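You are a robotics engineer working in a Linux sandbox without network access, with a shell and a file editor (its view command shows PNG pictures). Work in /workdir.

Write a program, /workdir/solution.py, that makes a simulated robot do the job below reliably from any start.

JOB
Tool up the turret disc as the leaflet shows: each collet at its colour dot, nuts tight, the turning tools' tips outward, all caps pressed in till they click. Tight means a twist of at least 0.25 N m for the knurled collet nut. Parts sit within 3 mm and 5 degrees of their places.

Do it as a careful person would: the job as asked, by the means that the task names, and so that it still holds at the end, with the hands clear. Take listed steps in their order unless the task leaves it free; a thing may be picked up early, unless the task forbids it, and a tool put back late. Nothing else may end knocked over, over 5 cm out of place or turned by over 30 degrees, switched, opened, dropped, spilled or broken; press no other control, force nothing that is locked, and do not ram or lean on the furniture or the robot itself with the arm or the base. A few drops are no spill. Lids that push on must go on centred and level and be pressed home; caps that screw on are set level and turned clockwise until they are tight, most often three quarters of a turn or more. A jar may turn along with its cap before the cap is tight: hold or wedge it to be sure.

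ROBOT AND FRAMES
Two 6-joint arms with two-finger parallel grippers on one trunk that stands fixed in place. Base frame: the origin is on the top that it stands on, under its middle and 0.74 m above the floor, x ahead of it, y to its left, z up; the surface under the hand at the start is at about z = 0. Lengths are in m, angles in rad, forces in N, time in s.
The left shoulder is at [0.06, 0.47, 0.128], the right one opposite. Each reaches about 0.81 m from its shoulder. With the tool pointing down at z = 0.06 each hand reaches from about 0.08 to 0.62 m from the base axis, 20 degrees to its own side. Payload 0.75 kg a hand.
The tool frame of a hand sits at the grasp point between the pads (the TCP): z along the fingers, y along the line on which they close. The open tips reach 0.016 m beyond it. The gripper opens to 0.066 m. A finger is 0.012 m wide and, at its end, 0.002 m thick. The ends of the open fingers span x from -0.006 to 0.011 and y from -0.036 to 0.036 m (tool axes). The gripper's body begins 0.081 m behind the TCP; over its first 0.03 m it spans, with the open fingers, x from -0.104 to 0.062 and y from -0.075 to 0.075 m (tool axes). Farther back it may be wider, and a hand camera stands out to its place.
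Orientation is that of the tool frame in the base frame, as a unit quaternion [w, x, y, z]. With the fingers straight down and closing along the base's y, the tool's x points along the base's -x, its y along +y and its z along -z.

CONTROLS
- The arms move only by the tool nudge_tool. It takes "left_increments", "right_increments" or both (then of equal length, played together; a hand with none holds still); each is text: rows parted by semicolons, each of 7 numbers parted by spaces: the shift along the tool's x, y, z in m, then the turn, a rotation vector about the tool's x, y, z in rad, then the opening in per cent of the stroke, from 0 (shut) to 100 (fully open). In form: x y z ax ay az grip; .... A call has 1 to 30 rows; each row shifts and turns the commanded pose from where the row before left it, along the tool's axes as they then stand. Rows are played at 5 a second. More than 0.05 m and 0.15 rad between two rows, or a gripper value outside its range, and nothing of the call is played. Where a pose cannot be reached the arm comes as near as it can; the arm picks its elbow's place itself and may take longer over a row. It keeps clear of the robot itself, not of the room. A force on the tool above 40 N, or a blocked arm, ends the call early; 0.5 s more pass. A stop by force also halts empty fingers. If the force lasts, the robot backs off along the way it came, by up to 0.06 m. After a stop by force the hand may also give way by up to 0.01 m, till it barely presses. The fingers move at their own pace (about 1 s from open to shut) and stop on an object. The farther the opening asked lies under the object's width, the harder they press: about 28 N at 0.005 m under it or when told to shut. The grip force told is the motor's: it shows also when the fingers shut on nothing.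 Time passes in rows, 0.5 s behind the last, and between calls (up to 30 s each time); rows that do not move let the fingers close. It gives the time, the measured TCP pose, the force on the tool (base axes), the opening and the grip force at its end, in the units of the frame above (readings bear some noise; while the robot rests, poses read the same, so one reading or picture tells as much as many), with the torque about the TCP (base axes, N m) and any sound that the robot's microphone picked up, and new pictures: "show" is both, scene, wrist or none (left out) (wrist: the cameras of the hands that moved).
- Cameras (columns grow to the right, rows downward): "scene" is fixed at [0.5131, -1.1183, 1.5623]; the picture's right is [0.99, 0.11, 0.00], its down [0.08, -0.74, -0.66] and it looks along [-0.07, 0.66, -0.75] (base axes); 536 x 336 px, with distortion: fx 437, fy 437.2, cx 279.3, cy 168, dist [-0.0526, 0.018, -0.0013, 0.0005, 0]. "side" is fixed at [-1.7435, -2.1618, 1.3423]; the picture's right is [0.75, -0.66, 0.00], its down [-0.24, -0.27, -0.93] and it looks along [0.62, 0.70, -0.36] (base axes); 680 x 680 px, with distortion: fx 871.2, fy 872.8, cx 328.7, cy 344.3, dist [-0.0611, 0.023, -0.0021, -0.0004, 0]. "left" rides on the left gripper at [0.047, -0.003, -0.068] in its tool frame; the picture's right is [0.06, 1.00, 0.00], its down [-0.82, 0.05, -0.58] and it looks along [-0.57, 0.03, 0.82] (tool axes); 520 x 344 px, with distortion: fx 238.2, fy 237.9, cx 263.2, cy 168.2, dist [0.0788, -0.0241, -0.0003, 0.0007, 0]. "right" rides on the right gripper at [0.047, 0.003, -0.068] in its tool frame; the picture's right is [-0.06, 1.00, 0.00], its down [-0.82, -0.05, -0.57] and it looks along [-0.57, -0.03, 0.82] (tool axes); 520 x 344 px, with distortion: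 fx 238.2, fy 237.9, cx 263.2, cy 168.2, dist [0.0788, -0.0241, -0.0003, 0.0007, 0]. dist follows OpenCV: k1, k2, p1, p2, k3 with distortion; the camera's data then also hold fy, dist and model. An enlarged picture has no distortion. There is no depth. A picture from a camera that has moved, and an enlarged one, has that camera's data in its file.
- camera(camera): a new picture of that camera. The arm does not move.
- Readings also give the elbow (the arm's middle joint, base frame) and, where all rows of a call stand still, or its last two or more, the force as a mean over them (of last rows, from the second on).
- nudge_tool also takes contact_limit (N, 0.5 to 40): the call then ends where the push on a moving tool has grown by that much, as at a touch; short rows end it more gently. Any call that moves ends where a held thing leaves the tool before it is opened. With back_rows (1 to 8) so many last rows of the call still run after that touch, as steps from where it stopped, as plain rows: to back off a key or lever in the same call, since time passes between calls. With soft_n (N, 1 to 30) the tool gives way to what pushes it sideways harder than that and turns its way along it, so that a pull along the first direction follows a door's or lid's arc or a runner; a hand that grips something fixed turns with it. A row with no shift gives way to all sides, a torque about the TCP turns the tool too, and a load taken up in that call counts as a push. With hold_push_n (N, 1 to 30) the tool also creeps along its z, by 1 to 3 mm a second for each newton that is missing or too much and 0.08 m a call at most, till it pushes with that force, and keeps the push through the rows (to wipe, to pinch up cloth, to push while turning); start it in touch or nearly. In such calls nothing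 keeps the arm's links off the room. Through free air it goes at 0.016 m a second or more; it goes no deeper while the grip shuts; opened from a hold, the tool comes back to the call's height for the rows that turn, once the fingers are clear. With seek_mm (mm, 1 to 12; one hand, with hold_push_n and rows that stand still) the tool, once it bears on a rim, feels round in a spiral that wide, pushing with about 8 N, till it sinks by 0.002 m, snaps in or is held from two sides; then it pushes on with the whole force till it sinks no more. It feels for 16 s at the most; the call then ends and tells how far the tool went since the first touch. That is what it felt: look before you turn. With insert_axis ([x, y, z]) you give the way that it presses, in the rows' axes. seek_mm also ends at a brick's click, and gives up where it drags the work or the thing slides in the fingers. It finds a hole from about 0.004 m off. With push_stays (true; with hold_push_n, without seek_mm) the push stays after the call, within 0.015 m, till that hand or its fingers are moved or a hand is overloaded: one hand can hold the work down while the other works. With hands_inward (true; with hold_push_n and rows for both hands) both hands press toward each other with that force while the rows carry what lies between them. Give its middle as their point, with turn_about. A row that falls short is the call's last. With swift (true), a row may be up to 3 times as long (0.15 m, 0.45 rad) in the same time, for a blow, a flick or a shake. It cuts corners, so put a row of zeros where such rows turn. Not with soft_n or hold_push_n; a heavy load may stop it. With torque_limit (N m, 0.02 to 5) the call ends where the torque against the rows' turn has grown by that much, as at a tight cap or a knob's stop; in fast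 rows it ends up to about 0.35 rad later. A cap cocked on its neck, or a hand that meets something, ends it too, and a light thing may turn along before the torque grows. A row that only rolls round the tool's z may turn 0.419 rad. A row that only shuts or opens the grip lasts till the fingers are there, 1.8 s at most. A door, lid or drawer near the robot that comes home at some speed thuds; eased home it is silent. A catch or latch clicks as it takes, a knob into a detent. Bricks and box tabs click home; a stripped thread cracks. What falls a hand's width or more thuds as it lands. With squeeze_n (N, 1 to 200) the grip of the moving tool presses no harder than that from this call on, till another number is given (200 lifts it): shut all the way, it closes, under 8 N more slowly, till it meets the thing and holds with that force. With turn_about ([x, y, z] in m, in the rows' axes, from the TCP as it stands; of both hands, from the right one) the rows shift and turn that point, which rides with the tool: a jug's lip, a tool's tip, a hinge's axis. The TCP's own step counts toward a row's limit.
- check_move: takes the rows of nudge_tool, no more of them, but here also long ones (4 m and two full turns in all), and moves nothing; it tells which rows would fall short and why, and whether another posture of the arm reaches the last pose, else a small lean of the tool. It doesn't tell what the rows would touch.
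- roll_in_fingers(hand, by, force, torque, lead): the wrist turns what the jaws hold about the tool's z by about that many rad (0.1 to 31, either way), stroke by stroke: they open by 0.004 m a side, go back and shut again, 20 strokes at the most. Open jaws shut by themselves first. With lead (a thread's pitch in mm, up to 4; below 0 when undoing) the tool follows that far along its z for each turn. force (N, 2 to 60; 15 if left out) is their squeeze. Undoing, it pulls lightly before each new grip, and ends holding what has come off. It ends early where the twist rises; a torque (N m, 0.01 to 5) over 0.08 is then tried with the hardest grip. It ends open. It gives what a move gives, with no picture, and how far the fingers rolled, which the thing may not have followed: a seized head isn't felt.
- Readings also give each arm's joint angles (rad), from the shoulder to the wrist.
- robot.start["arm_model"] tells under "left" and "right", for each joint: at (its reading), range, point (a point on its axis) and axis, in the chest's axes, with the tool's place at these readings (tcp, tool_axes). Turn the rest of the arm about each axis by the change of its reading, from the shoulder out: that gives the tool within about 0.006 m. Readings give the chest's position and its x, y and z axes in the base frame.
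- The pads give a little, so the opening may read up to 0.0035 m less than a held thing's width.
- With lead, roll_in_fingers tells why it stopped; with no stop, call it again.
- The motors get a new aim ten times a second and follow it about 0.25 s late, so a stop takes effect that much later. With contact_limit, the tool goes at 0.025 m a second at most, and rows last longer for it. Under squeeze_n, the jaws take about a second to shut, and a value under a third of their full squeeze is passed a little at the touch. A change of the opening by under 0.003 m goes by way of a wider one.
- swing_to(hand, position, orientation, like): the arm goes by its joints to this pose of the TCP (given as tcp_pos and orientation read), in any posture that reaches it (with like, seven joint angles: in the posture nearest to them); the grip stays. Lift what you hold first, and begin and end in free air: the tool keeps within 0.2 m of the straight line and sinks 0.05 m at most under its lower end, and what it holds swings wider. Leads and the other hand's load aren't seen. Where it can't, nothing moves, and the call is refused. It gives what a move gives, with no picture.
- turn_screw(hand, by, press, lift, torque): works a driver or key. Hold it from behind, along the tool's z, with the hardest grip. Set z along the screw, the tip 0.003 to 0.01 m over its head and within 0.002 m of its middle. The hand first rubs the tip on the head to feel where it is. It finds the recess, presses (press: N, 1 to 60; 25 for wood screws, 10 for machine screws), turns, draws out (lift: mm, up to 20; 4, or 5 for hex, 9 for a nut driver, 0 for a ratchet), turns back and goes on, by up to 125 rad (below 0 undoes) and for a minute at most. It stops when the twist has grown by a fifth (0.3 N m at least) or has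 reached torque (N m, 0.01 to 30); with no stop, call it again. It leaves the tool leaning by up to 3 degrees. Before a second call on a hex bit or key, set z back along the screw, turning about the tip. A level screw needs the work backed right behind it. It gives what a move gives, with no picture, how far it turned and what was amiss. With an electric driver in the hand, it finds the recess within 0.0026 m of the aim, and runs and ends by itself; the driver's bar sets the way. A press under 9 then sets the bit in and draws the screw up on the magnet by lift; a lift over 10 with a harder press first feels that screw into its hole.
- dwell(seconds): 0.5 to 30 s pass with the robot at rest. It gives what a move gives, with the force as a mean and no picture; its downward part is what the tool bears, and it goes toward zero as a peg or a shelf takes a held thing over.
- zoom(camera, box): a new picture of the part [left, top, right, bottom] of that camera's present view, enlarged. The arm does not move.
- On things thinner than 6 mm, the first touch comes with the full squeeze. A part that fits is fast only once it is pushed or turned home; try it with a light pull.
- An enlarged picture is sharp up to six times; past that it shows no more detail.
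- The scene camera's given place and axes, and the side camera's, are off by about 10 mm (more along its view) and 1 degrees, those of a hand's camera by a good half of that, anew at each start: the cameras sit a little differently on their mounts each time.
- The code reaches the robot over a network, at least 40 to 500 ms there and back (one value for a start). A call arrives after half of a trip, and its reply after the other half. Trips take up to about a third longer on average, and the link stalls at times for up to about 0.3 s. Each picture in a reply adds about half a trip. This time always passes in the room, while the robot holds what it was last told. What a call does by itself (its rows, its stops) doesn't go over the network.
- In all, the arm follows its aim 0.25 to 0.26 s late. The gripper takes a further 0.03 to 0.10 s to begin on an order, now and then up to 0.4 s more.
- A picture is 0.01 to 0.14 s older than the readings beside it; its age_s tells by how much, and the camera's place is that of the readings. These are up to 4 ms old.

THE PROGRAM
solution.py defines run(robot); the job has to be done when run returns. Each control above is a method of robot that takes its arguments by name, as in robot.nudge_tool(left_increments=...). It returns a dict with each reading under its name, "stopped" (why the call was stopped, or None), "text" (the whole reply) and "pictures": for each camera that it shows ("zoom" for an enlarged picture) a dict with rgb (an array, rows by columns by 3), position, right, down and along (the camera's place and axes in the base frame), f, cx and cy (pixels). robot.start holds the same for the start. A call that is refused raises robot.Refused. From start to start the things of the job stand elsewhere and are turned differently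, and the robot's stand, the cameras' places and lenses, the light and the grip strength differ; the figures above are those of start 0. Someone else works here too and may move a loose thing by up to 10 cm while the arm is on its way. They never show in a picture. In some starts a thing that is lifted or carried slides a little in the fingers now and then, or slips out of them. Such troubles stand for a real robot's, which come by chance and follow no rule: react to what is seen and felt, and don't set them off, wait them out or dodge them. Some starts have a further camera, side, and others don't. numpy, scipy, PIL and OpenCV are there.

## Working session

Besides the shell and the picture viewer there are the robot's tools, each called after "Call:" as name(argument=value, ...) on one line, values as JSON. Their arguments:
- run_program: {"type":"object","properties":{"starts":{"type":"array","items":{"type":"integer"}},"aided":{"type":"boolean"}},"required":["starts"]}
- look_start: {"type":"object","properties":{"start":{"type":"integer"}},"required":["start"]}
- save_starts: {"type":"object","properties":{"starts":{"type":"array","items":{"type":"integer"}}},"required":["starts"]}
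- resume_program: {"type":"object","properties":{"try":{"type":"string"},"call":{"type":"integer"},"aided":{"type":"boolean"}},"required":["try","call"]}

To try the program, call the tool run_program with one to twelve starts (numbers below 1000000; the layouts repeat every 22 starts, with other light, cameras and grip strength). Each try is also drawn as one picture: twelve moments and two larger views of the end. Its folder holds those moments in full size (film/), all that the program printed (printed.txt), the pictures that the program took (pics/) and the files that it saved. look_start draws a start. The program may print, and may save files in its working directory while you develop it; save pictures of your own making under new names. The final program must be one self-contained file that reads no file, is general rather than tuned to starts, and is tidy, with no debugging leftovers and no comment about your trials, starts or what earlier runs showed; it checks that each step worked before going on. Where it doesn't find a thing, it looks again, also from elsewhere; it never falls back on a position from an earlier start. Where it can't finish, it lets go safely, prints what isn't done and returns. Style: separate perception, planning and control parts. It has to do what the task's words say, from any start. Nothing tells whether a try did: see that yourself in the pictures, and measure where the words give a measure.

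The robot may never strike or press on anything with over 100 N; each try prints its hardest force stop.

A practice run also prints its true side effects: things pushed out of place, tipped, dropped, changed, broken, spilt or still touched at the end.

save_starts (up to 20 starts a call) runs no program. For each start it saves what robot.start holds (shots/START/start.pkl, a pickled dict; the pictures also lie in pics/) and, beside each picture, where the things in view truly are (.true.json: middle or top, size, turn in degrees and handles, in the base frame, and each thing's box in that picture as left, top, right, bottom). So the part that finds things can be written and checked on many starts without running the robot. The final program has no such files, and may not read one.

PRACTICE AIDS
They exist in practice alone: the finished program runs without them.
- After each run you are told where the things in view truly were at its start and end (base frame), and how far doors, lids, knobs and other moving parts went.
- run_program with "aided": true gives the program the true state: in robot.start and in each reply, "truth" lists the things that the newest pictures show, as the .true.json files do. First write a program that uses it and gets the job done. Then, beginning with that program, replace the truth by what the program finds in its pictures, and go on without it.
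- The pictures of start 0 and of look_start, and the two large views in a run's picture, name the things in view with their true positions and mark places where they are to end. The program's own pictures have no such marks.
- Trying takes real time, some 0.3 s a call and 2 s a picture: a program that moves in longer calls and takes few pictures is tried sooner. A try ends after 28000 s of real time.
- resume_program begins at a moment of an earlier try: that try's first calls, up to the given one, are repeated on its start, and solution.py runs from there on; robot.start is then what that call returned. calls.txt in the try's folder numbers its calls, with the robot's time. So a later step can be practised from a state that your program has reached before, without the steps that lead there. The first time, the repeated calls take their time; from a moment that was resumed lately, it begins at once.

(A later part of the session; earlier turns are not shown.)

```bash
cd /workdir; cat src/k_clearance.py src/l_grasps.py src/m_lookout.py
```

```text
# =============================================================================
# Planning: clearance and paths
# =============================================================================

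ROOMY = 0.03
TRAVEL_HEIGHT = 0.095


class Obstacles:
    """The table, the given (shape, pose) bodies, and tool poses that have not worked."""

    def __init__(self, bodies, table=True, setbacks=()):
        self.table, self.setbacks = table, setbacks
        self.bodies = [(shape, inverse(frame), apply(frame, shape.skin)) for shape, frame in bodies]
        self.centres = np.array([apply(frame, shape.middle) for shape, frame in bodies]).reshape(-1, 3)
        self.radii = np.array([shape.radius for shape, _ in bodies])

    def clearance(self, shape, frame):
        """The smallest gap between a shape and the obstacles, counted up to ROOMY."""
        corners, back = apply(frame, shape.corners), inverse(frame)
        gap = min(ROOMY, corners[:, 2].min()) if self.table else ROOMY
        bounds = shape.distance_to(apply(back, self.centres)) - self.radii
        for i in np.argsort(bounds):
            if bounds[i] > gap or gap < -ROOMY / 10:
                break
            other, into, skin = self.bodies[i]
            local = apply(back, skin)
            local = local[((local > shape.bounds[0] - gap) & (local < shape.bounds[1] + gap)).all(axis=1)]
            gap = min(gap, other.distance_to(apply(into, corners)).min(), shape.distance_to(local).min(initial=gap))
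        return gap

    def wariness(self, tools):
        """A cost for each tool pose that is like one that has not worked."""
        costs = np.zeros(len(tools))
        for failed in self.setbacks:
            local = inverse(failed) @ tools
            costs += 2 * ((np.linalg.norm(local[:, :3, 3], axis=1) < 0.02) & (local[:, 2, 2] > 0.95) & (local[:, 1, 1] > 0.8))
        return costs

    def clearance_along(self, moving, tools):
        """The smallest gap over some tool poses; moving lists (shape, pose in the tool)."""
        gap = ROOMY
        for tool in tools:
            for shape, frame in moving:
                gap = min(gap, self.clearance(shape, tool @ frame))
            if gap < 0:
                break
        return gap


def line(start, end, step=0.012):
    count = int(np.linalg.norm(end[:3, 3] - start[:3, 3]) / step) + 2
    return [blend(start, end, share) for share in np.linspace(0, 1, count)]


def arc(chain, start, end, step=0.06):
    """Tool poses on the way that the joints take from one pose to another."""
    a, b = chain.joints_for(start), chain.joints_for(end)
    count = int((np.abs(b - a) * (1, 1, 0.8, 0.5, 0.5, 0.3)).max() / step) + 2
    return [chain.links(q)[2] for q in np.linspace(a, b, count)]


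def raised(chain, tool, height):
    """The pose lifted, and drawn in toward the shoulder as far as the arm's length needs."""
    tool = shift(z=height) @ tool
    inward = unit((chain.shoulder - tool[:3, 3]) * (1, 1, 0))
    for _ in range(20):
        if chain.stretch(tool) > 0.97:
            tool = shift(*inward * 0.01) @ tool
    return tool


def plan_path(chain, obstacles, moving, start, end, lowest):
    """Waypoints, joined by joint moves, that lead from start to end with room to spare; or None.

    All but short ways keep the hand and its load above the given height.
    """
    need = np.array([min(0.018, obstacles.clearance_along(moving, [tool])) for tool in (start, end)])
    need -= 0.2 * np.abs(need) + MM

    def is_clear(a, b):
        for tool in arc(chain, a, b)[1:]:
            away = np.array([np.linalg.norm(tool[:3, 3] - place[:3, 3]) for place in (start, end)])
            if obstacles.clearance_along(moving, [tool]) < min(0.018, *(need + 0.1 * away)):
                return False
        return True

    def above(tool, level):
        rise = level - min(apply(tool @ frame, shape.corners)[:, 2].min() for shape, frame in moving)
        return [raised(chain, tool, rise)] if rise > 0.01 else []

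    if np.abs(chain.joints_for(start) - chain.joints_for(end)).max() < 0.2 and is_clear(start, end):
        return [end]
    for level in (lowest, 0.14, 0.19, 0.24, 0.29):
        out, back = above(start, max(level, lowest)), above(end, max(level, lowest))
        between = (start[:3, 3] + end[:3, 3]) / 2
        upright = raised(chain, pose(between * (1, 1, 0), POINTING_DOWN[:3, :3]), level + 0.1)
        for stops in (out + back, out + [upright] + back):
            if all(is_clear(p, q) for p, q in zip([start] + stops, stops + [end])):
                return stops + [end]
    return None
# =============================================================================
# Planning: grasps
# =============================================================================

BACK_OFF = 0.07


class Grasp(NamedTuple):
    """A way to hold a part: the tool's pose in the part's frame, and the width that the fingers meet."""
    frame: np.ndarray
    width: float
    cost: float = 0.0
    family: tuple = ()   # the same for grasps that come from the same direction


class Hold(NamedTuple):
    """An arm's grasp on a part that is at a certain pose, and the opening with which it comes and goes."""
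    cost: float
    chain: Chain = None
    grasp: Grasp = None
    frame: np.ndarray = None
    opening: float = 0.0

    @property
    def tool(self):
        return self.frame @ self.grasp.frame


NO_HOLD = Hold(np.inf)


def cheapest(choices):
    return min(choices, key=lambda choice: choice[0])


def pitched(height, azimuth, pitch, bite):
    """The tool, pitched from a part's axis, with its fingertips `bite` beyond a point on that axis."""
    return (shift(z=height) @ turn(UP, azimuth) @ turn(Y_AXIS, pitch) @ POINTING_DOWN
            @ shift(-PAD_X, 0, bite - TIP_Z))


@lru_cache(maxsize=None)
def grasps_of(kind):
    grasps = []
    pitches = np.union1d(np.arange(-170, 181, 10), (-25, -15, -5, 5, 15, 25))
    for band in kind.bands:
        azimuths = range(0, 360 // (kind.symmetry or 360), 360 // (band.sides or 24))
        heights = np.linspace(band.bottom + 3, band.top - 1, min(10, int((band.top - band.bottom) / 2.5) + 1))
        for height, bite, pitch in itertools.product(heights, (2.5, 6, 10), pitches):
            sine, cosine = abs(math.sin(pitch * DEG)) + 1e-6, math.cos(pitch * DEG)
            ahead, behind = min(bite / (abs(cosine) + 1e-6), 5.5 / sine), min(16, 6.5 / sine)
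            below, above = (ahead, behind) if cosine > 0 else (behind, ahead)
            low, high = max(band.bottom, height - below), min(band.top, height + above)
            if high - low < 5:
                continue
            overhang = abs((low + high) / 2 - kind.shape.middle[2] / MM) * sine
            cost = (band.cost + 2.5 * ramp(high - low, 13, 5) + 0.2 * (pitch < 0) + 0.01 * overhang
                    + sine * ramp(bite, 9, 2.5) * (0.3 if band.sides else 1.2))
            grasps += [Grasp(pitched(height * MM, azimuth * DEG, pitch * DEG, bite * MM), band.width, cost,
                             (band, azimuth, pitch)) for azimuth in azimuths]
    return grasps


def lowest_point(tools, tips_only=False):
    """How low the hand reaches at each of these poses."""
    corners = hand_shape(40).corners
    corners = corners[corners[:, 2] > 0] if tips_only else corners[ConvexHull(corners).vertices]
    return (tools[..., 2, :3] @ corners.T).min(axis=-1) + tools[..., 2, 3]


SOUNDNESS = {}


def is_sound(kind, grasp):
    """Whether the hand keeps clear of the rest of the part."""
    key = kind, grasp.frame.tobytes()
    if key not in SOUNDNESS:
        alone = Obstacles([(kind.shape, np.eye(4))], table=False)
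        SOUNDNESS[key] = alone.clearance(hand_shape(round(grasp.width) + 3), grasp.frame) > 0.9 * MM
    return SOUNDNESS[key]


def way_in(tool):
    return [tool @ shift(z=-back) for back in (0, 0.012, 0.028, 0.048, BACK_OFF)]


def hand_at(opening):
    return [(hand_shape(round(opening)), np.eye(4))]


class Options:
    """How well one arm can use each grasp on a part at each of some places.

    places[p] lists the poses, all alike to look at, that the part may have at place p. rise is how far
    it travels straight up from there or down to there; floor is the level of what it stands on or in;
    lean is the cost of a tool at 45 degrees, and blind that of a camera that looks past what lies below.
    """

    def __init__(self, chain, obstacles, kind, grasps, places, rise=0.0, floor=0.0, lean=0.4, blind=0.0):
        self.chain, self.obstacles, self.kind, self.grasps = chain, obstacles, kind, grasps
        self.places, self.rise, self.floor = np.array(places), rise, floor
        self.own = np.array([grasp.cost for grasp in grasps])
        self.rough = self.awkwardness(self.places @ np.array([grasp.frame for grasp in grasps])[:, None, None], lean, blind)
        self.bound = self.rough.min(axis=2)
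        self.known = {}

    def awkwardness(self, tools, lean, blind):
        costs = np.full(tools.shape[:-2], np.inf)
        downward = (tools[..., 2, 2] < 0.2) & (tools[..., 2, 3] > -TIP_Z)
        downward[downward] = lowest_point(tools[downward], tips_only=True) > self.floor + 1.2 * MM
        downward[downward] = lowest_point(tools[downward]) > 1.2 * MM
        tools = tools[downward]
        ends = [tools, shift(z=self.rise) @ tools, tools @ shift(z=-BACK_OFF * 0.7)]
        joints = [self.chain.joints_for(end) for end in ends]
        swings = np.max([np.abs(q - joints[0]).max(axis=-1) for q in joints], axis=0)
        costs[downward] = (np.max([self.chain.strain(end) for end in ends], axis=0) + ramp(swings, 0.45, 0.9)
                           + lean * (np.arccos(np.clip(-tools[:, 2, 2], -1, 1)) / (45 * DEG)) ** 2
                           + blind * ramp(tools[:, 2, :3] @ self.chain.mount[:3, 2], -0.65, -0.3)
                           + self.obstacles.wariness(tools) + np.where(swings > 0.9, np.inf, 0))
        return costs

    def best(self, i, place=0):
        """The best hold with grasp i at a place; its cost leaves out the grasp's own."""
        if (i, place) not in self.known:
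            grasp, hold = self.grasps[i], NO_HOLD
            for k in np.argsort(self.rough[i, place]) if is_sound(self.kind, grasp) else ():
                if self.rough[i, place, k] >= hold.cost - 0.1:
                    break
                frame = self.places[place, k]
                crowding, opening = self.crowding(frame @ grasp.frame, grasp.width)
                hold = cheapest([hold, Hold(self.rough[i, place, k] + crowding, self.chain, grasp, frame, opening)])
            self.known[i, place] = hold
        return self.known[i, place]

    def crowding(self, tool, width):
        """The cost of the hand's nearness to other things, and the opening that makes it least."""
        least = self.obstacles.clearance_along(hand_at(width), [tool])
        if least < 1.2 * MM:
            return np.inf, 0
        rising = line(tool, shift(z=self.rise) @ tool, 0.02)[1:]
        least = min(least, self.obstacles.clearance_along(hand_at(width), rising) + 2 * MM)
        costs = []
        for narrowness, more in enumerate((16, 8)):
            opening = min(66, round(width) + more)
            room = min(least, self.obstacles.clearance_along(hand_at(opening), way_in(tool)))
            costs.append((1.5 * ramp(room, 7 * MM, MM) + 0.6 * narrowness if room > 1.2 * MM else np.inf, opening))
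            if room >= least:
                break
        return min(costs)


class InHand:
    """The one option for a part that an arm already holds."""

    def __init__(self, chain, kind, grasp):
        self.chain, self.kind, self.grasps = chain, kind, [grasp._replace(cost=0.0)]
        self.own, self.bound = np.zeros(1), np.zeros((1, 1))

    def best(self, i, place=0):
        return Hold(0.0, self.chain, self.grasps[0])


def best_grasp(stages, place=0, patience=250):
    """The cost of the grasp that serves all the stages best, and its hold at each of them."""
    own = stages[0].own
    bounds = own + sum(stage.bound[:, place] for stage in stages)
    best = (np.inf, [NO_HOLD] * len(stages))
    for count, i in enumerate(np.argsort(bounds)):
        if bounds[i] >= best[0] - 0.015 * count or (count > patience and best[0] < np.inf):
            break
        cost, holds = own[i], []
        for stage in stages:
            if cost < best[0]:
                holds.append(stage.best(i, place))
                cost += holds[-1].cost
        best = cheapest([best, (cost, holds)])
    return best


def best_place(sides, costs, patience=25):
    """The cost of the place that suits all the sides best, each with a grasp of its own, and their holds."""
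    bounds = costs + sum((side.own[:, None] + side.bound).min(axis=0) for side in sides)
    best = (np.inf, [NO_HOLD] * len(sides))
    for count, place in enumerate(np.argsort(bounds)[:patience]):
        if bounds[place] >= best[0] - 0.15 * count:
            break
        results = [best_grasp([side], place) for side in sides]
        best = cheapest([best, (costs[place] + sum(cost for cost, _ in results), [holds[0] for _, holds in results])])
    return best


def shortlist(stage, allowed, count=10):
    """Good grasps from different directions that work at a stage, with its cost added to theirs."""
    bounds = np.where(allowed, stage.own + stage.bound[:, 0], np.inf)
    tries, chosen = Counter(), {}
    for i in np.argsort(bounds):
        grasp = stage.grasps[i]
        if bounds[i] == np.inf or len(chosen) == count or sum(tries.values()) > 150:
            break
        if grasp.family not in chosen and tries[grasp.family] < 8 and is_sound(stage.kind, grasp):
            tries[grasp.family] += 1
            if stage.best(i).cost < np.inf:
                chosen[grasp.family] = grasp._replace(cost=grasp.cost + stage.best(i).cost)
    return list(chosen.values())
# =============================================================================
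# Planning: where to look from
# =============================================================================

VANTAGE_HEIGHT = 0.31


def vantage(chain, reach, azimuth=0, pitch=0, roll=0):
    """A tool pose well above everything on the table; the angles are in degrees."""
    return (shift(*chain.shoulder[:2]) @ turn(UP, azimuth * DEG) @ shift(reach, 0, VANTAGE_HEIGHT)
            @ turn(Y_AXIS, -pitch * DEG) @ turn(UP, roll * DEG) @ POINTING_DOWN)


@lru_cache(maxsize=None)
def vantages(chain):
    grid = itertools.product((0.15, 0.22, 0.3, 0.38, 0.45, 0.52), range(-105, 106, 15), (-20, -5, 10, 25), range(-90, 91, 45))
    tools = np.array([vantage(chain, *values) for values in grid])
    return tools[(chain.strain(tools) < 2) & (np.abs(tools[:, 1, 3]) < 0.72) & (tools[:, 0, 3] > 0.03)]


def ring_round(spot, radius):
    return spot + np.pad(regular(6, radius), ((0, 0), (0, 1)))


class Lookout:
    """Chooses poses from which a hand's camera shows some places, each time from a new side.

    lens is any view of that camera with open fingers. A place is a few points that are to be seen together.
    stale lists points that were looked from in vain.
    """

    def __init__(self, lens, places, bodies, stale=()):
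        self.chain, self.places, self.bodies = lens.chain, np.array(places), bodies
        self.obstacles = Obstacles(bodies)
        self.tools = vantages(self.chain)
        self.joints = self.chain.joints_for(self.tools)
        cameras = self.tools @ self.chain.true_mount()
        self.eyes = cameras[:, :3, 3]
        spots = (self.places.reshape(-1, 3) - self.eyes[:, None]) @ cameras[:, :3, :3]
        shown = lens.shows(lens.project(spots).reshape(-1, 2), border=14) & (spots[..., 2].ravel() > 0.1)
        offsets = self.places.mean(axis=1) - self.eyes[:, None]
        self.rays = unit(offsets)
        self.merits = (shown.reshape(len(self.tools), len(self.places), -1).all(axis=2) * self.rays[..., 2] ** 2
                       * (0.33 / np.linalg.norm(offsets, axis=-1)) ** 2)
        self.merits /= 1 + np.exp(-np.square((self.eyes[:, None] - np.reshape(stale, (-1, 3))) / 0.06).sum(axis=2)).sum(axis=1)[:, None]
        self.wanted = np.ones(len(self.places))
        self.checked = set()

    def check(self, i):
        self.checked.add(i)
        self.merits[i] *= self.obstacles.clearance(hand_shape(66), self.tools[i]) > 0.025
        for shape, frame in self.bodies:
            back = inverse(frame)
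            hidden = shape.hides(apply(back, self.places.reshape(-1, 3)), apply(back, self.eyes[i]))
            self.merits[i] *= 1 - hidden.reshape(len(self.places), -1).mean(axis=1)

    def next(self, tool):
        """The best pose to look from next, or None."""
        travel = 1 + 0.15 * np.abs(self.joints - self.chain.joints_for(tool)).max(axis=1)
        while True:
            gains = self.merits @ self.wanted / travel
            best = gains.argmax()
            if gains[best] < 0.01:
                return None
            if best in self.checked:
                break
            self.check(best)
        self.seen = self.merits[best].copy()
        self.wanted *= np.exp(-2.5 * self.seen)
        self.merits *= 1 - (self.seen > 0) * np.exp(-np.square(self.rays - self.rays[best]).sum(axis=-1) / 0.12)
        return self.tools[best]
```

```bash
cd /workdir; cat src/n_routes.py src/d_catalogue.py
```

```text
# =============================================================================
# Planning: how a part gets to its place
# =============================================================================

class Route(NamedTuple):
    """The next leg of a part's way: to its "seat", to the "table", or through the "air" to the taker."""
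    cost: float
    way: str = ""
    start: Hold = NO_HOLD
    end: Hold = NO_HOLD
    taker: Hold = NO_HOLD


NO_ROUTE = Route(np.inf)


@lru_cache(maxsize=None)
def meeting_places():
    """Poses, above everything on the disc, at which a part may change hands."""
    turns = [turn(UP, yaw * DEG) @ turn(Y_AXIS, tilt * DEG) @ turn(UP, spin * DEG)
             for yaw in range(0, 360, 30) for tilt in range(0, 181, 30) for spin in range(0, 360, 30)]
    return np.array([shift(x, y, 0.22) @ turned for x in (0.24, 0.34) for y in (-0.06, 0.06) for turned in turns])


def free_spots(world, bodies, chains, count=14):
    """Roomy places on the table that the arms reach easily, and what each costs."""
    inside = cv2.erode(world.on_table.astype(np.uint8), np.ones((25, 25)))[::4, ::4] > 0
    spots = world.grid[::4, ::4][inside]
    room = np.min([shape.distance_to(apply(inverse(frame), spots + UP * height))
                   for shape, frame in bodies for height in (0.01, 0.04)], axis=0)
    costs = 2 * ramp(room, 0.11, 0.045)
    for chain in chains:
        costs += ramp(np.abs(np.linalg.norm((spots - chain.shoulder)[:, :2], axis=1) - 0.4), 0.05, 0.25)
    chosen = []
    for i in np.argsort(costs):
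        if len(chosen) < count and room[i] > 0.045 and all(np.linalg.norm(spots[i] - spots[k]) > 0.055 for k in chosen):
            chosen.append(i)
    return spots[chosen], costs[chosen]


class Router:
    """Finds the best way for one part to its seat: in one grasp if that is easy, else by a change of grasp."""

    EASY = 5.0
    CHANGE = 3.0

    def __init__(self, world, chains, step, thing, target):
        self.world, self.chains, self.step, self.thing, self.target = world, chains, step, thing, target
        self.kind = step.kind
        self.bodies = world.bodies(thing)
        self.obstacles = Obstacles(self.bodies, setbacks=world.setbacks)

    def options(self, chain, grasps, frames, **details):
        return Options(chain, self.obstacles, self.kind, grasps, [self.kind.twins(frame) for frame in frames], **details)

    def at_seat(self, chain, grasps, short=0.0):
        entry = self.step.entry * MM
        return self.options(chain, grasps, [shift(z=short) @ self.target], rise=entry + 0.015 - short, lean=1.2, blind=2,
                            floor=self.target[2, 3] + entry * (self.kind is not NUT))

    @cached_property
    def seats(self):
        return {chain: self.at_seat(chain, grasps_of(self.kind)) for chain in self.chains}

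    @cached_property
    def picks(self):
        floor = self.world.ground(self.thing.middle)
        return [self.options(chain, grasps_of(self.kind), [self.thing.frame], rise=0.04, floor=floor) for chain in self.chains]

    def direct(self, sources):
        routes = []
        for source in sources:
            seat = self.at_seat(source.chain, source.grasps, 3 * MM) if isinstance(source, InHand) else self.seats[source.chain]
            cost, holds = best_grasp([source, seat])
            routes.append(Route(cost, "seat", *holds))
        return cheapest(routes)

    def indirect(self, sources, best):
        """The best route with a change of grasp, or the given one if that is no worse."""
        upright, *other_rests = self.kind.rests
        searches = [lambda source: self.by_air(source)]
        if self.kind.stands:
            searches.insert(0, lambda source: self.by_table(source, upright))
        searches += [lambda source, rest=rest: self.by_table(source, rest) for rest in other_rests]
        for count, search in enumerate(searches):
            if best.cost > self.EASY + 4 * count:
                best = cheapest([best] + [search(source) for source in sources])
        return best

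    def on_table(self, stage, rest, frames):
        """The options to put down, or take up, the part in a resting pose with a grasp that suits the stage."""
        tools = self.kind.twins(rest) @ np.array([grasp.frame for grasp in stage.grasps])[:, None]
        grasps = shortlist(stage, (lowest_point(tools) > 1.2 * MM).any(axis=1))
        return grasps and self.options(stage.chain, grasps, frames, rise=0.03)

    def by_table(self, source, rest, onward=True):
        """Put the part down; with onward, so that an arm can take it from there straight to its seat."""
        routes = [NO_ROUTE]
        rolls = abs(rest[2, 2]) < 0.9 and not self.kind.symmetry
        for seat in self.seats.values() if onward else [source]:
            if np.isinf(seat.bound).all() or np.isinf(source.bound).all():
                continue
            spots, costs = free_spots(self.world, self.bodies, {source.chain, seat.chain})
            headings = self.kind.headings(rest, 30 * DEG)
            frames = [shift(*spot) @ turn(UP, angle) @ rest for spot in spots for angle in headings]
            sides = [self.on_table(stage, rest, frames) for stage in ((source, seat) if onward else (source,))]
            if frames and all(sides):
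                cost, (end, *_) = best_place(sides, np.repeat(costs, len(headings)))
                if cost < np.inf:
                    routes.append(Route(cost + self.CHANGE + 3 * rolls, "table", self.start_for(source, end), end))
        return cheapest(routes)

    @staticmethod
    def start_for(source, hold):
        return source.best(next(i for i, grasp in enumerate(source.grasps) if grasp.frame is hold.grasp.frame))

    def by_air(self, source):
        """Hand the part to the other arm, in a grasp with which that one can seat it."""
        seat = next(options for chain, options in self.seats.items() if chain is not source.chain)
        gives, takes = (np.flatnonzero(np.isfinite(stage.bound[:, 0])) for stage in (source, seat))
        if not len(gives) or not len(takes):
            return NO_ROUTE
        spins = self.kind.twins(np.eye(4), 4)
        give_tools = np.array([source.grasps[i].frame for i in gives])
        take_tools = spins[:, None] @ np.array([seat.grasps[i].frame for i in takes])
        give_costs, take_costs = ((stage.own + stage.bound[:, 0])[some] for stage, some in ((source, gives), (seat, takes)))
        pairs = self.nearness(give_tools, take_tools)
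        for _ in range(400):
            spin, a, b = np.unravel_index((pairs + give_costs[:, None] + take_costs).argmin(), pairs.shape)
            if np.isinf(pairs[spin, a, b] + give_costs[a] + take_costs[b]):
                break
            start, end = source.best(gives[a]), seat.best(takes[b])
            exact = source.own[gives[a]] + start.cost, seat.own[takes[b]] + end.cost
            if exact != (give_costs[a], take_costs[b]):
                give_costs[a], take_costs[b] = exact
                continue
            route = self.meeting(start, end._replace(grasp=end.grasp._replace(frame=take_tools[spin, b])))
            if route.cost < np.inf:
                return route._replace(cost=route.cost + sum(exact) + pairs[spin, a, b] + self.CHANGE + 1)
            alike = [[stage.grasps[i].family == hold.grasp.family for i in some]
                     for stage, some, hold in ((source, gives, start), (seat, takes, end))]
            pairs[spin][np.ix_(*alike)] += 0.4
            pairs[spin, a, b] = np.inf
        return NO_ROUTE

    @staticmethod
    def nearness(gives, takes):
        """A rough cost for how near two hands on one part come to each other."""
        pads = [(tools @ (PAD_X, 0, TIP_Z - 5 * MM, 1))[..., 2].astype(np.float32) for tools in (gives, takes)]
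        apart = np.abs(pads[0][:, None] - pads[1][:, None])
        facing, crossed = (gives[:, :3, axis].astype(np.float32) @ takes[..., :3, axis].swapaxes(1, 2).astype(np.float32)
                           for axis in (2, 1))
        costs = 2 * ramp(facing, -0.5, 0.1) + 2 * ramp(apart, 0.028, 0.012) * (0.3 + 0.7 * crossed ** 2)
        return np.where((facing > 0.2) | ((apart < 0.013) & (np.abs(crossed) > 0.5)), np.inf, costs)

    def meeting(self, giver, taker):
        """The route by which one hold's hand passes the part to the other's, if they leave each other room."""
        room = ROOMY
        for mover, stayer in ((giver, taker), (taker, giver)):
            still = Obstacles([(hand_shape(round(stayer.grasp.width)), stayer.grasp.frame)], table=False)
            room = min(room, still.clearance_along(hand_at(mover.grasp.width + 12), way_in(mover.grasp.frame)))
        if room < 4 * MM:
            return NO_ROUTE
        frames = meeting_places() @ shift(*-self.kind.shape.middle)
        sides = [Options(hold.chain, self.obstacles, self.kind, [hold.grasp._replace(cost=0.0)], frames[:, None], lean=0.1)
                 for hold in (giver, taker)]
        wrists = [(frames @ hold.grasp.frame @ (0, 0, -hold.chain.hand, 1))[:, 1] for hold in (giver, taker)]
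        apart = (wrists[0] - wrists[1]) * np.sign(giver.chain.shoulder[1])
        cost, holds = best_place(sides, np.where(apart > 0.2, ramp(apart, 0.3, 0.2), np.inf))
        if cost == np.inf:
            return NO_ROUTE
        end, taking = (hold._replace(opening=min(66, hold.grasp.width + 12)) for hold in holds)
        return Route(cost + ramp(room, 10 * MM, 4 * MM), "air", giver, end, taking)

    def aside(self, sources):
        """Put the part down in a roomier place, upright if that can be done."""
        routes = [self.by_table(source, rest, onward=False) for rest in self.kind.free_rests for source in sources]
        return cheapest(routes)
# =============================================================================
# The job's things (sizes in millimetres, each part from its foot up)
# =============================================================================

HUB_HEIGHT = 8.5
DISC_LEVEL = 59.8
COLLET_STATIONS = {"red": 2, "yellow": 4, "green": 7}


def station(number, radius=101.7, height=0.0):
    """A station's place on the disc's face, with x pointing outward."""
    return turn(UP, (number - 1) * 45 * DEG) @ shift(radius * MM, 0, height * MM)


def dot(colour):
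    return station(COLLET_STATIONS[colour], 46, HUB_HEIGHT)


def disc_shape():
    shape = Shape(4.0).in_colour("grey").prism(regular(8, 133.2), -40, 0, foot=0)
    shape.prism(regular(8, 78), 0, HUB_HEIGHT, foot=0).circle(21, HUB_HEIGHT)
    shape.spacing = 2.5
    for number in range(1, 9):
        shape.circle(10.2, 0, station(number)[:2, 3] / MM)
    for colour in COLLET_STATIONS:
        shape.circle(8.6, HUB_HEIGHT, dot(colour)[:2, 3] / MM, weight=2)
    return shape


def plate_shape():
    shape = Shape(4.0).in_colour("white").prism(rectangle(78.6, 118.9), -36.5, 0, foot=0.3)
    for centre in itertools.product((-42.1, 42.1), (-82.2, 0, 82.2)):
        shape.circle(10.5, 0, centre)
    return shape


def leaflet_shape():
    shape, face = Shape(8.0).in_colour("white"), (-260, 0, 143)
    corners = np.array([(0, -210, 0), (0, 210, 0), (143, 210, 260), (143, -210, 260)])
    for a, b in zip(corners, np.roll(corners, -1, axis=0)):
        shape.line(a, b, face, face)
    return shape.solid([*corners, (195, -210, 0), (195, 210, 0)])


def mast_shape():
    shape = Shape(6.0).in_colour("grey").lathe([(52, 0), (52, 45)]).in_colour("black").lathe([(45, 45), (34, 115)])
    return shape.solid([(x + back, y, z) for back, z, size in ((0, 100, 22), (-190, 700, 60)) for x, y in regular(8, size)])


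def arm_base_shape():
    shape = Shape(5.0).in_colour("black").prism(regular(8, 100), 0, 8).lathe([(66, 8), (63, 80)])
    return shape.lathe([(52, 80), (45, 150)]).box((-185, -60), (-55, 55), (0, 62))


PAD_X = 3.0 * MM
TIP_Z = 16.0 * MM
PAD = shift(PAD_X, 0, TIP_Z - 5 * MM)


@lru_cache(maxsize=None)
def finger_shape(gap):
    """Both fingers in the tool's frame; the edges are those that the camera sees of open ones."""
    shape = Shape(2.0).in_colour("black")
    tip = [(8.1, 0, 16), (8.1, 1.7, 16), (-1.7, 0, 16), (-1.7, 1.7, 16)]
    middle = [(18.9, 3, -29), (18.9, 15.2, -29), (-9.5, 0, -29), (-9.5, 14, -29)]
    root = [(26, 4, -68), (26, 21, -68), (-16, 0, -68), (-16, 21, -68)]
    for side in (1, -1):
        a, b, c = ((np.array(ring) + (0, gap / 2, 0)) * (1, side, 1) for ring in (tip, middle, root))
        shape.line(a[1], b[1], -UP, -UP).line(a[2], b[2], -UP, -UP)
        shape.line(a[0], a[2], -UP, -UP, 4).line(a[0], a[1], -UP, -UP, 4)
        shape.solid([*a, *b]).solid([*b, *c])
    return shape


@lru_cache(maxsize=None)
def hand_shape(gap):
    """The room that the whole hand takes, a little more than it looks."""
    shape = Shape(5.0).box((-26, 33), (-79, 79), (-109, -66)).box((20, 66), (-22, 22), (-100, -61))
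    shape.box((-119, -50), (-31, 31), (-146, -84)).box((-60, 39), (-39, 39), (-235, -95))
    shape.spacing = 2.0
    rings = [((8.1, -2), 1.7, 16), ((22, -25), 27, -45), ((26, -26), 30, -68)]
    for side in (1, -1):
        shape.solid([(x, side * (gap / 2 + y), z) for xs, thickness, z in rings for x in xs for y in (0, thickness)])
    return shape


def cap_shape(colour, stem, neck, head, top, bevel):
    shape = Shape(2.0).in_colour(colour).lathe([(stem, 0), (stem, neck)])
    return shape.lathe([(head, neck), (head, top - bevel), (head - bevel, top)])


def holder_shape(colour):
    shape = Shape(2.5).lathe([(9, 0), (9, 32)], weight=0.5)
    return shape.in_colour(colour).prism(rectangle(23, 23, 2.5), 32, 50)


def collet_shape(colour, mouth):
    shape = Shape(1.5).lathe([(9.5, 0), (12.5, 23.8)], weight=0.5)
    return shape.in_colour(colour).lathe([(12.5, 23.8), (12.5, 33.2), (11.55, 35)]).circle(mouth, 35)


def drill_shape(colour, radius, length, point):
    shape = Shape(2.0).in_colour(colour).lathe([(radius, 0), (radius, length - point)])
    return shape.solid([(x, y, length - point) for x, y in regular(8, radius * 0.9)] + [(0, 0, length)])


def nut_shape():
    shape = Shape(2.0).in_colour("black").lathe([(20.5, 0), (20.5, 25.1), (19.7, 26)])
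    return shape.circle(9.2, 26).circle(16, 0, faces=((0, -1), (0, -1)))


def turning_tool_shape(colour, insert):
    shape = Shape(1.5).in_colour(colour).box((-6, 6), (-6, 6), (0, 66)).box((0, 13.5), (-6, 6), (54, 66))
    corners = np.array([(-6, 0, 0), (6, 0, 0), (6, 0, 54), (13.5, 0, 54), (13.5, 0, 66), (-6, 0, 66)])
    faces, side = [-UP, X_AXIS, -UP, X_AXIS, UP, -X_AXIS], 6 * Y_AXIS
    for i, (a, b) in enumerate(zip(corners, np.roll(corners, -1, axis=0))):
        shape.line(a + side, b + side, faces[i], side).line(a - side, b - side, faces[i], -side)
        shape.line(a - side, a + side, faces[i - 1], faces[i])
    return shape.in_colour("gold").prism(insert, 66, 70).circle(1.9, 70, (11.7, 0), weight=0.5)


class Band(NamedTuple):
    """A stretch of a part's axis that the fingers can take: round, or flat on `sides` sides."""
    bottom: float
    top: float
    width: float
    sides: int = 0
    cost: float = 0.0


class Kind:
    """A sort of thing.

    symmetry is how often it looks the same in a turn about its axis (0: always).
    rests lists the (tilt, spin) in degrees at which it can lie on a level surface.
    """

    def __init__(self, name, shape, colour, symmetry, rests=((0, 0),), bands=(), level=None):
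        self.name, self.shape, self.colour, self.symmetry, self.bands = name, shape, colour, symmetry, bands
        self.rests = []
        for tilt, spin in rests:
            tipped = turn(Y_AXIS, tilt * DEG) @ turn(UP, spin * DEG)
            x, y, _ = apply(tipped, shape.middle)
            height = -apply(tipped, shape.corners)[:, 2].min() if level is None else level
            self.rests.append(shift(-x, -y, height) @ tipped)
        self.level = self.rests[0][2, 3]
        self.stands = np.ptp(shape.corners[shape.corners[:, 2] < MM, 0]) > 15 * MM or len(rests) == 1
        self.free_rests = self.rests if self.stands else self.rests[1:]

    def twins(self, frame, round_count=24):
        """The poses that look the same as the given one."""
        count = self.symmetry or round_count
        return np.array([frame @ turn(UP, 2 * math.pi * k / count) for k in range(count)])

    def headings(self, rest, step):
        """The turns about the vertical that give different looks to a resting pose."""
        upright = abs(rest[2, 2]) > 0.99
        if upright and not self.symmetry:
            return [0.0]
        return np.arange(0, 2 * math.pi / (self.symmetry if upright else 1) - 1e-6, step)


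def tilts(*angles):
    return [(angle, 0) for angle in angles]


DISC = Kind("disc", disc_shape(), "grey", 1, level=DISC_LEVEL * MM)
PLATE = Kind("plate", plate_shape(), "white", 2)
RACK = Kind("rack", Shape(3.0).in_colour("white").prism(rectangle(60.1, 117.9), -29, 0, foot=0.3), "white", 2)
LEAFLET = Kind("leaflet", leaflet_shape(), "white", 1)
MAST = Kind("mast", mast_shape(), "black", 1)
ARM_BASE = Kind("arm base", arm_base_shape(), "black", 1)

BLUE_CAP = Kind("blue cap", cap_shape("blue", 8.8, 13.5, 16, 24.1, 1.55), "blue", 0,
                tilts(0, 62.6, 90, 180), [Band(13.5, 22.5, 32), Band(0, 13.5, 18, cost=1)])
ORANGE_CAP = Kind("orange cap", cap_shape("orange", 19.9, 10.4, 26, 22.8, 2.1), "orange", 0,
                  tilts(0, 60, 90, 180), [Band(10.4, 21, 52), Band(0, 10.4, 39.8, cost=1)])
CAPS = (BLUE_CAP, ORANGE_CAP)
FLANGE, SHANK = Band(32, 50, 46, 4), Band(0, 32, 18, cost=3)
COLLET_HOLDER = Kind("collet holder", holder_shape("steel").lathe([(16, 50), (16, 73), (15.1, 74)]).circle(13, 74),
                     "steel", 4,
                     tilts(0, 66.4, 90, 108, 180), [FLANGE, Band(50, 73, 32, cost=1.5), SHANK])
TURNING_HOLDER = Kind("turning holder", holder_shape("black").prism(rectangle(16, 16), 50, 74).outline(rectangle(7.2, 7.2), 74),
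                      "black", 4, tilts(0, 66.4, 90, 106, 180), [FLANGE, Band(50, 74, 32, 4), SHANK])
COLLETS = {colour: Kind(colour + " collet", collet_shape(colour, mouth), colour, 0, tilts(0, 86, 180),
                        [Band(22, 34, 25), Band(0, 20, 22.5, cost=2)])
           for colour, mouth in (("red", 5.2), ("yellow", 6.2), ("green", 7.2))}
SPOT_DRILL = Kind("spot drill", drill_shape("gold", 4, 66, 4), "gold", 0, tilts(0, 90), [Band(0, 62, 8)])
TWIST_DRILL = Kind("twist drill", drill_shape("black", 5, 76, 3), "black", 0, tilts(0, 90), [Band(0, 73, 10)])
REAMER = Kind("reamer", drill_shape("steel", 6, 74, 1), "steel", 0, tilts(0, 90), [Band(0, 73, 12)])
NUT = Kind("nut", nut_shape(), "black", 0, tilts(0, 90, 180), [Band(0, 25, 41.5)])
NUT_OPENING = 54
NUT_LEAD = 1.7
TOOL_RESTS = [(0, 0), (90, 90), (90, -90), (90, 180), (76, 0)]
TOOL_BANDS = [Band(0, 65, 12, 4)]
FACING_TOOL = Kind("facing tool", turning_tool_shape("black", [(23.1, 0), (12, 5.7), (1.9, 0), (12, -5.7)]), "black", 1,
                   TOOL_RESTS, TOOL_BANDS)
THREADING_TOOL = Kind("threading tool", turning_tool_shape("steel", [(21.5, 0), (7.2, 5.9), (7.2, -5.9)]), "steel", 1,
                      TOOL_RESTS, TOOL_BANDS)

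# The rack has one row of holes for the collets and one for the tools: where a thing's foot is in each.
RACK_ROWS = [(tuple(COLLETS.values()), [shift(-33 * MM, y * MM, -9 * MM) for y in (-75, 0, 75)]),
             ((SPOT_DRILL, TWIST_DRILL, REAMER, FACING_TOOL, THREADING_TOOL),
              [shift(32.5 * MM, y * MM, -25 * MM) for y in (-96, -48, 0, 48, 96)])]
RACKED = [kind for row, _ in RACK_ROWS for kind in row]


class Step(NamedTuple):
    """One part's fitting: its station (0: the middle), and its foot's height above the disc there.

    entry is how far it is let in, and proud how much of that is left when its own weight has done its part.
    """
    kind: Kind
    number: int
    height: float
    entry: float
    proud: float = 0.0
    seat: Kind = DISC

    @property
    def place(self):
        return station(self.number, height=self.height) if self.number else shift(z=self.height * MM)

    def __str__(self):
        return f"the {self.kind.name} " + (f"at station {self.number}" if self.number else "in the middle")


DRILLS = {"green": REAMER, "yellow": TWIST_DRILL, "red": SPOT_DRILL}
STEPS = ([Step(ORANGE_CAP, 0, 0, 8.5, 2)]
         + [Step(BLUE_CAP, number, -11, 11, 2) for number in (3, 6, 8)]
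         + [Step(COLLET_HOLDER, number, -32, 32) for number in (4, 2, 7)]
         + [Step(TURNING_HOLDER, number, -32, 32) for number in (5, 1)]
         + [Step(COLLETS[colour], COLLET_STATIONS[colour], 18.4, 24, 0, COLLET_HOLDER) for colour in COLLETS]
         + [Step(DRILLS[colour], COLLET_STATIONS[colour], 18, 35.4, 0, COLLETS[colour]) for colour in COLLETS]
         + [Step(NUT, number, 31, 66, 5.5, COLLET_HOLDER) for number in (7, 4, 2)]
         + [Step(FACING_TOOL, 1, 18, 24, 0, TURNING_HOLDER), Step(THREADING_TOOL, 5, 18, 24, 0, TURNING_HOLDER)])
PARTS = [step.kind for step in STEPS]
```

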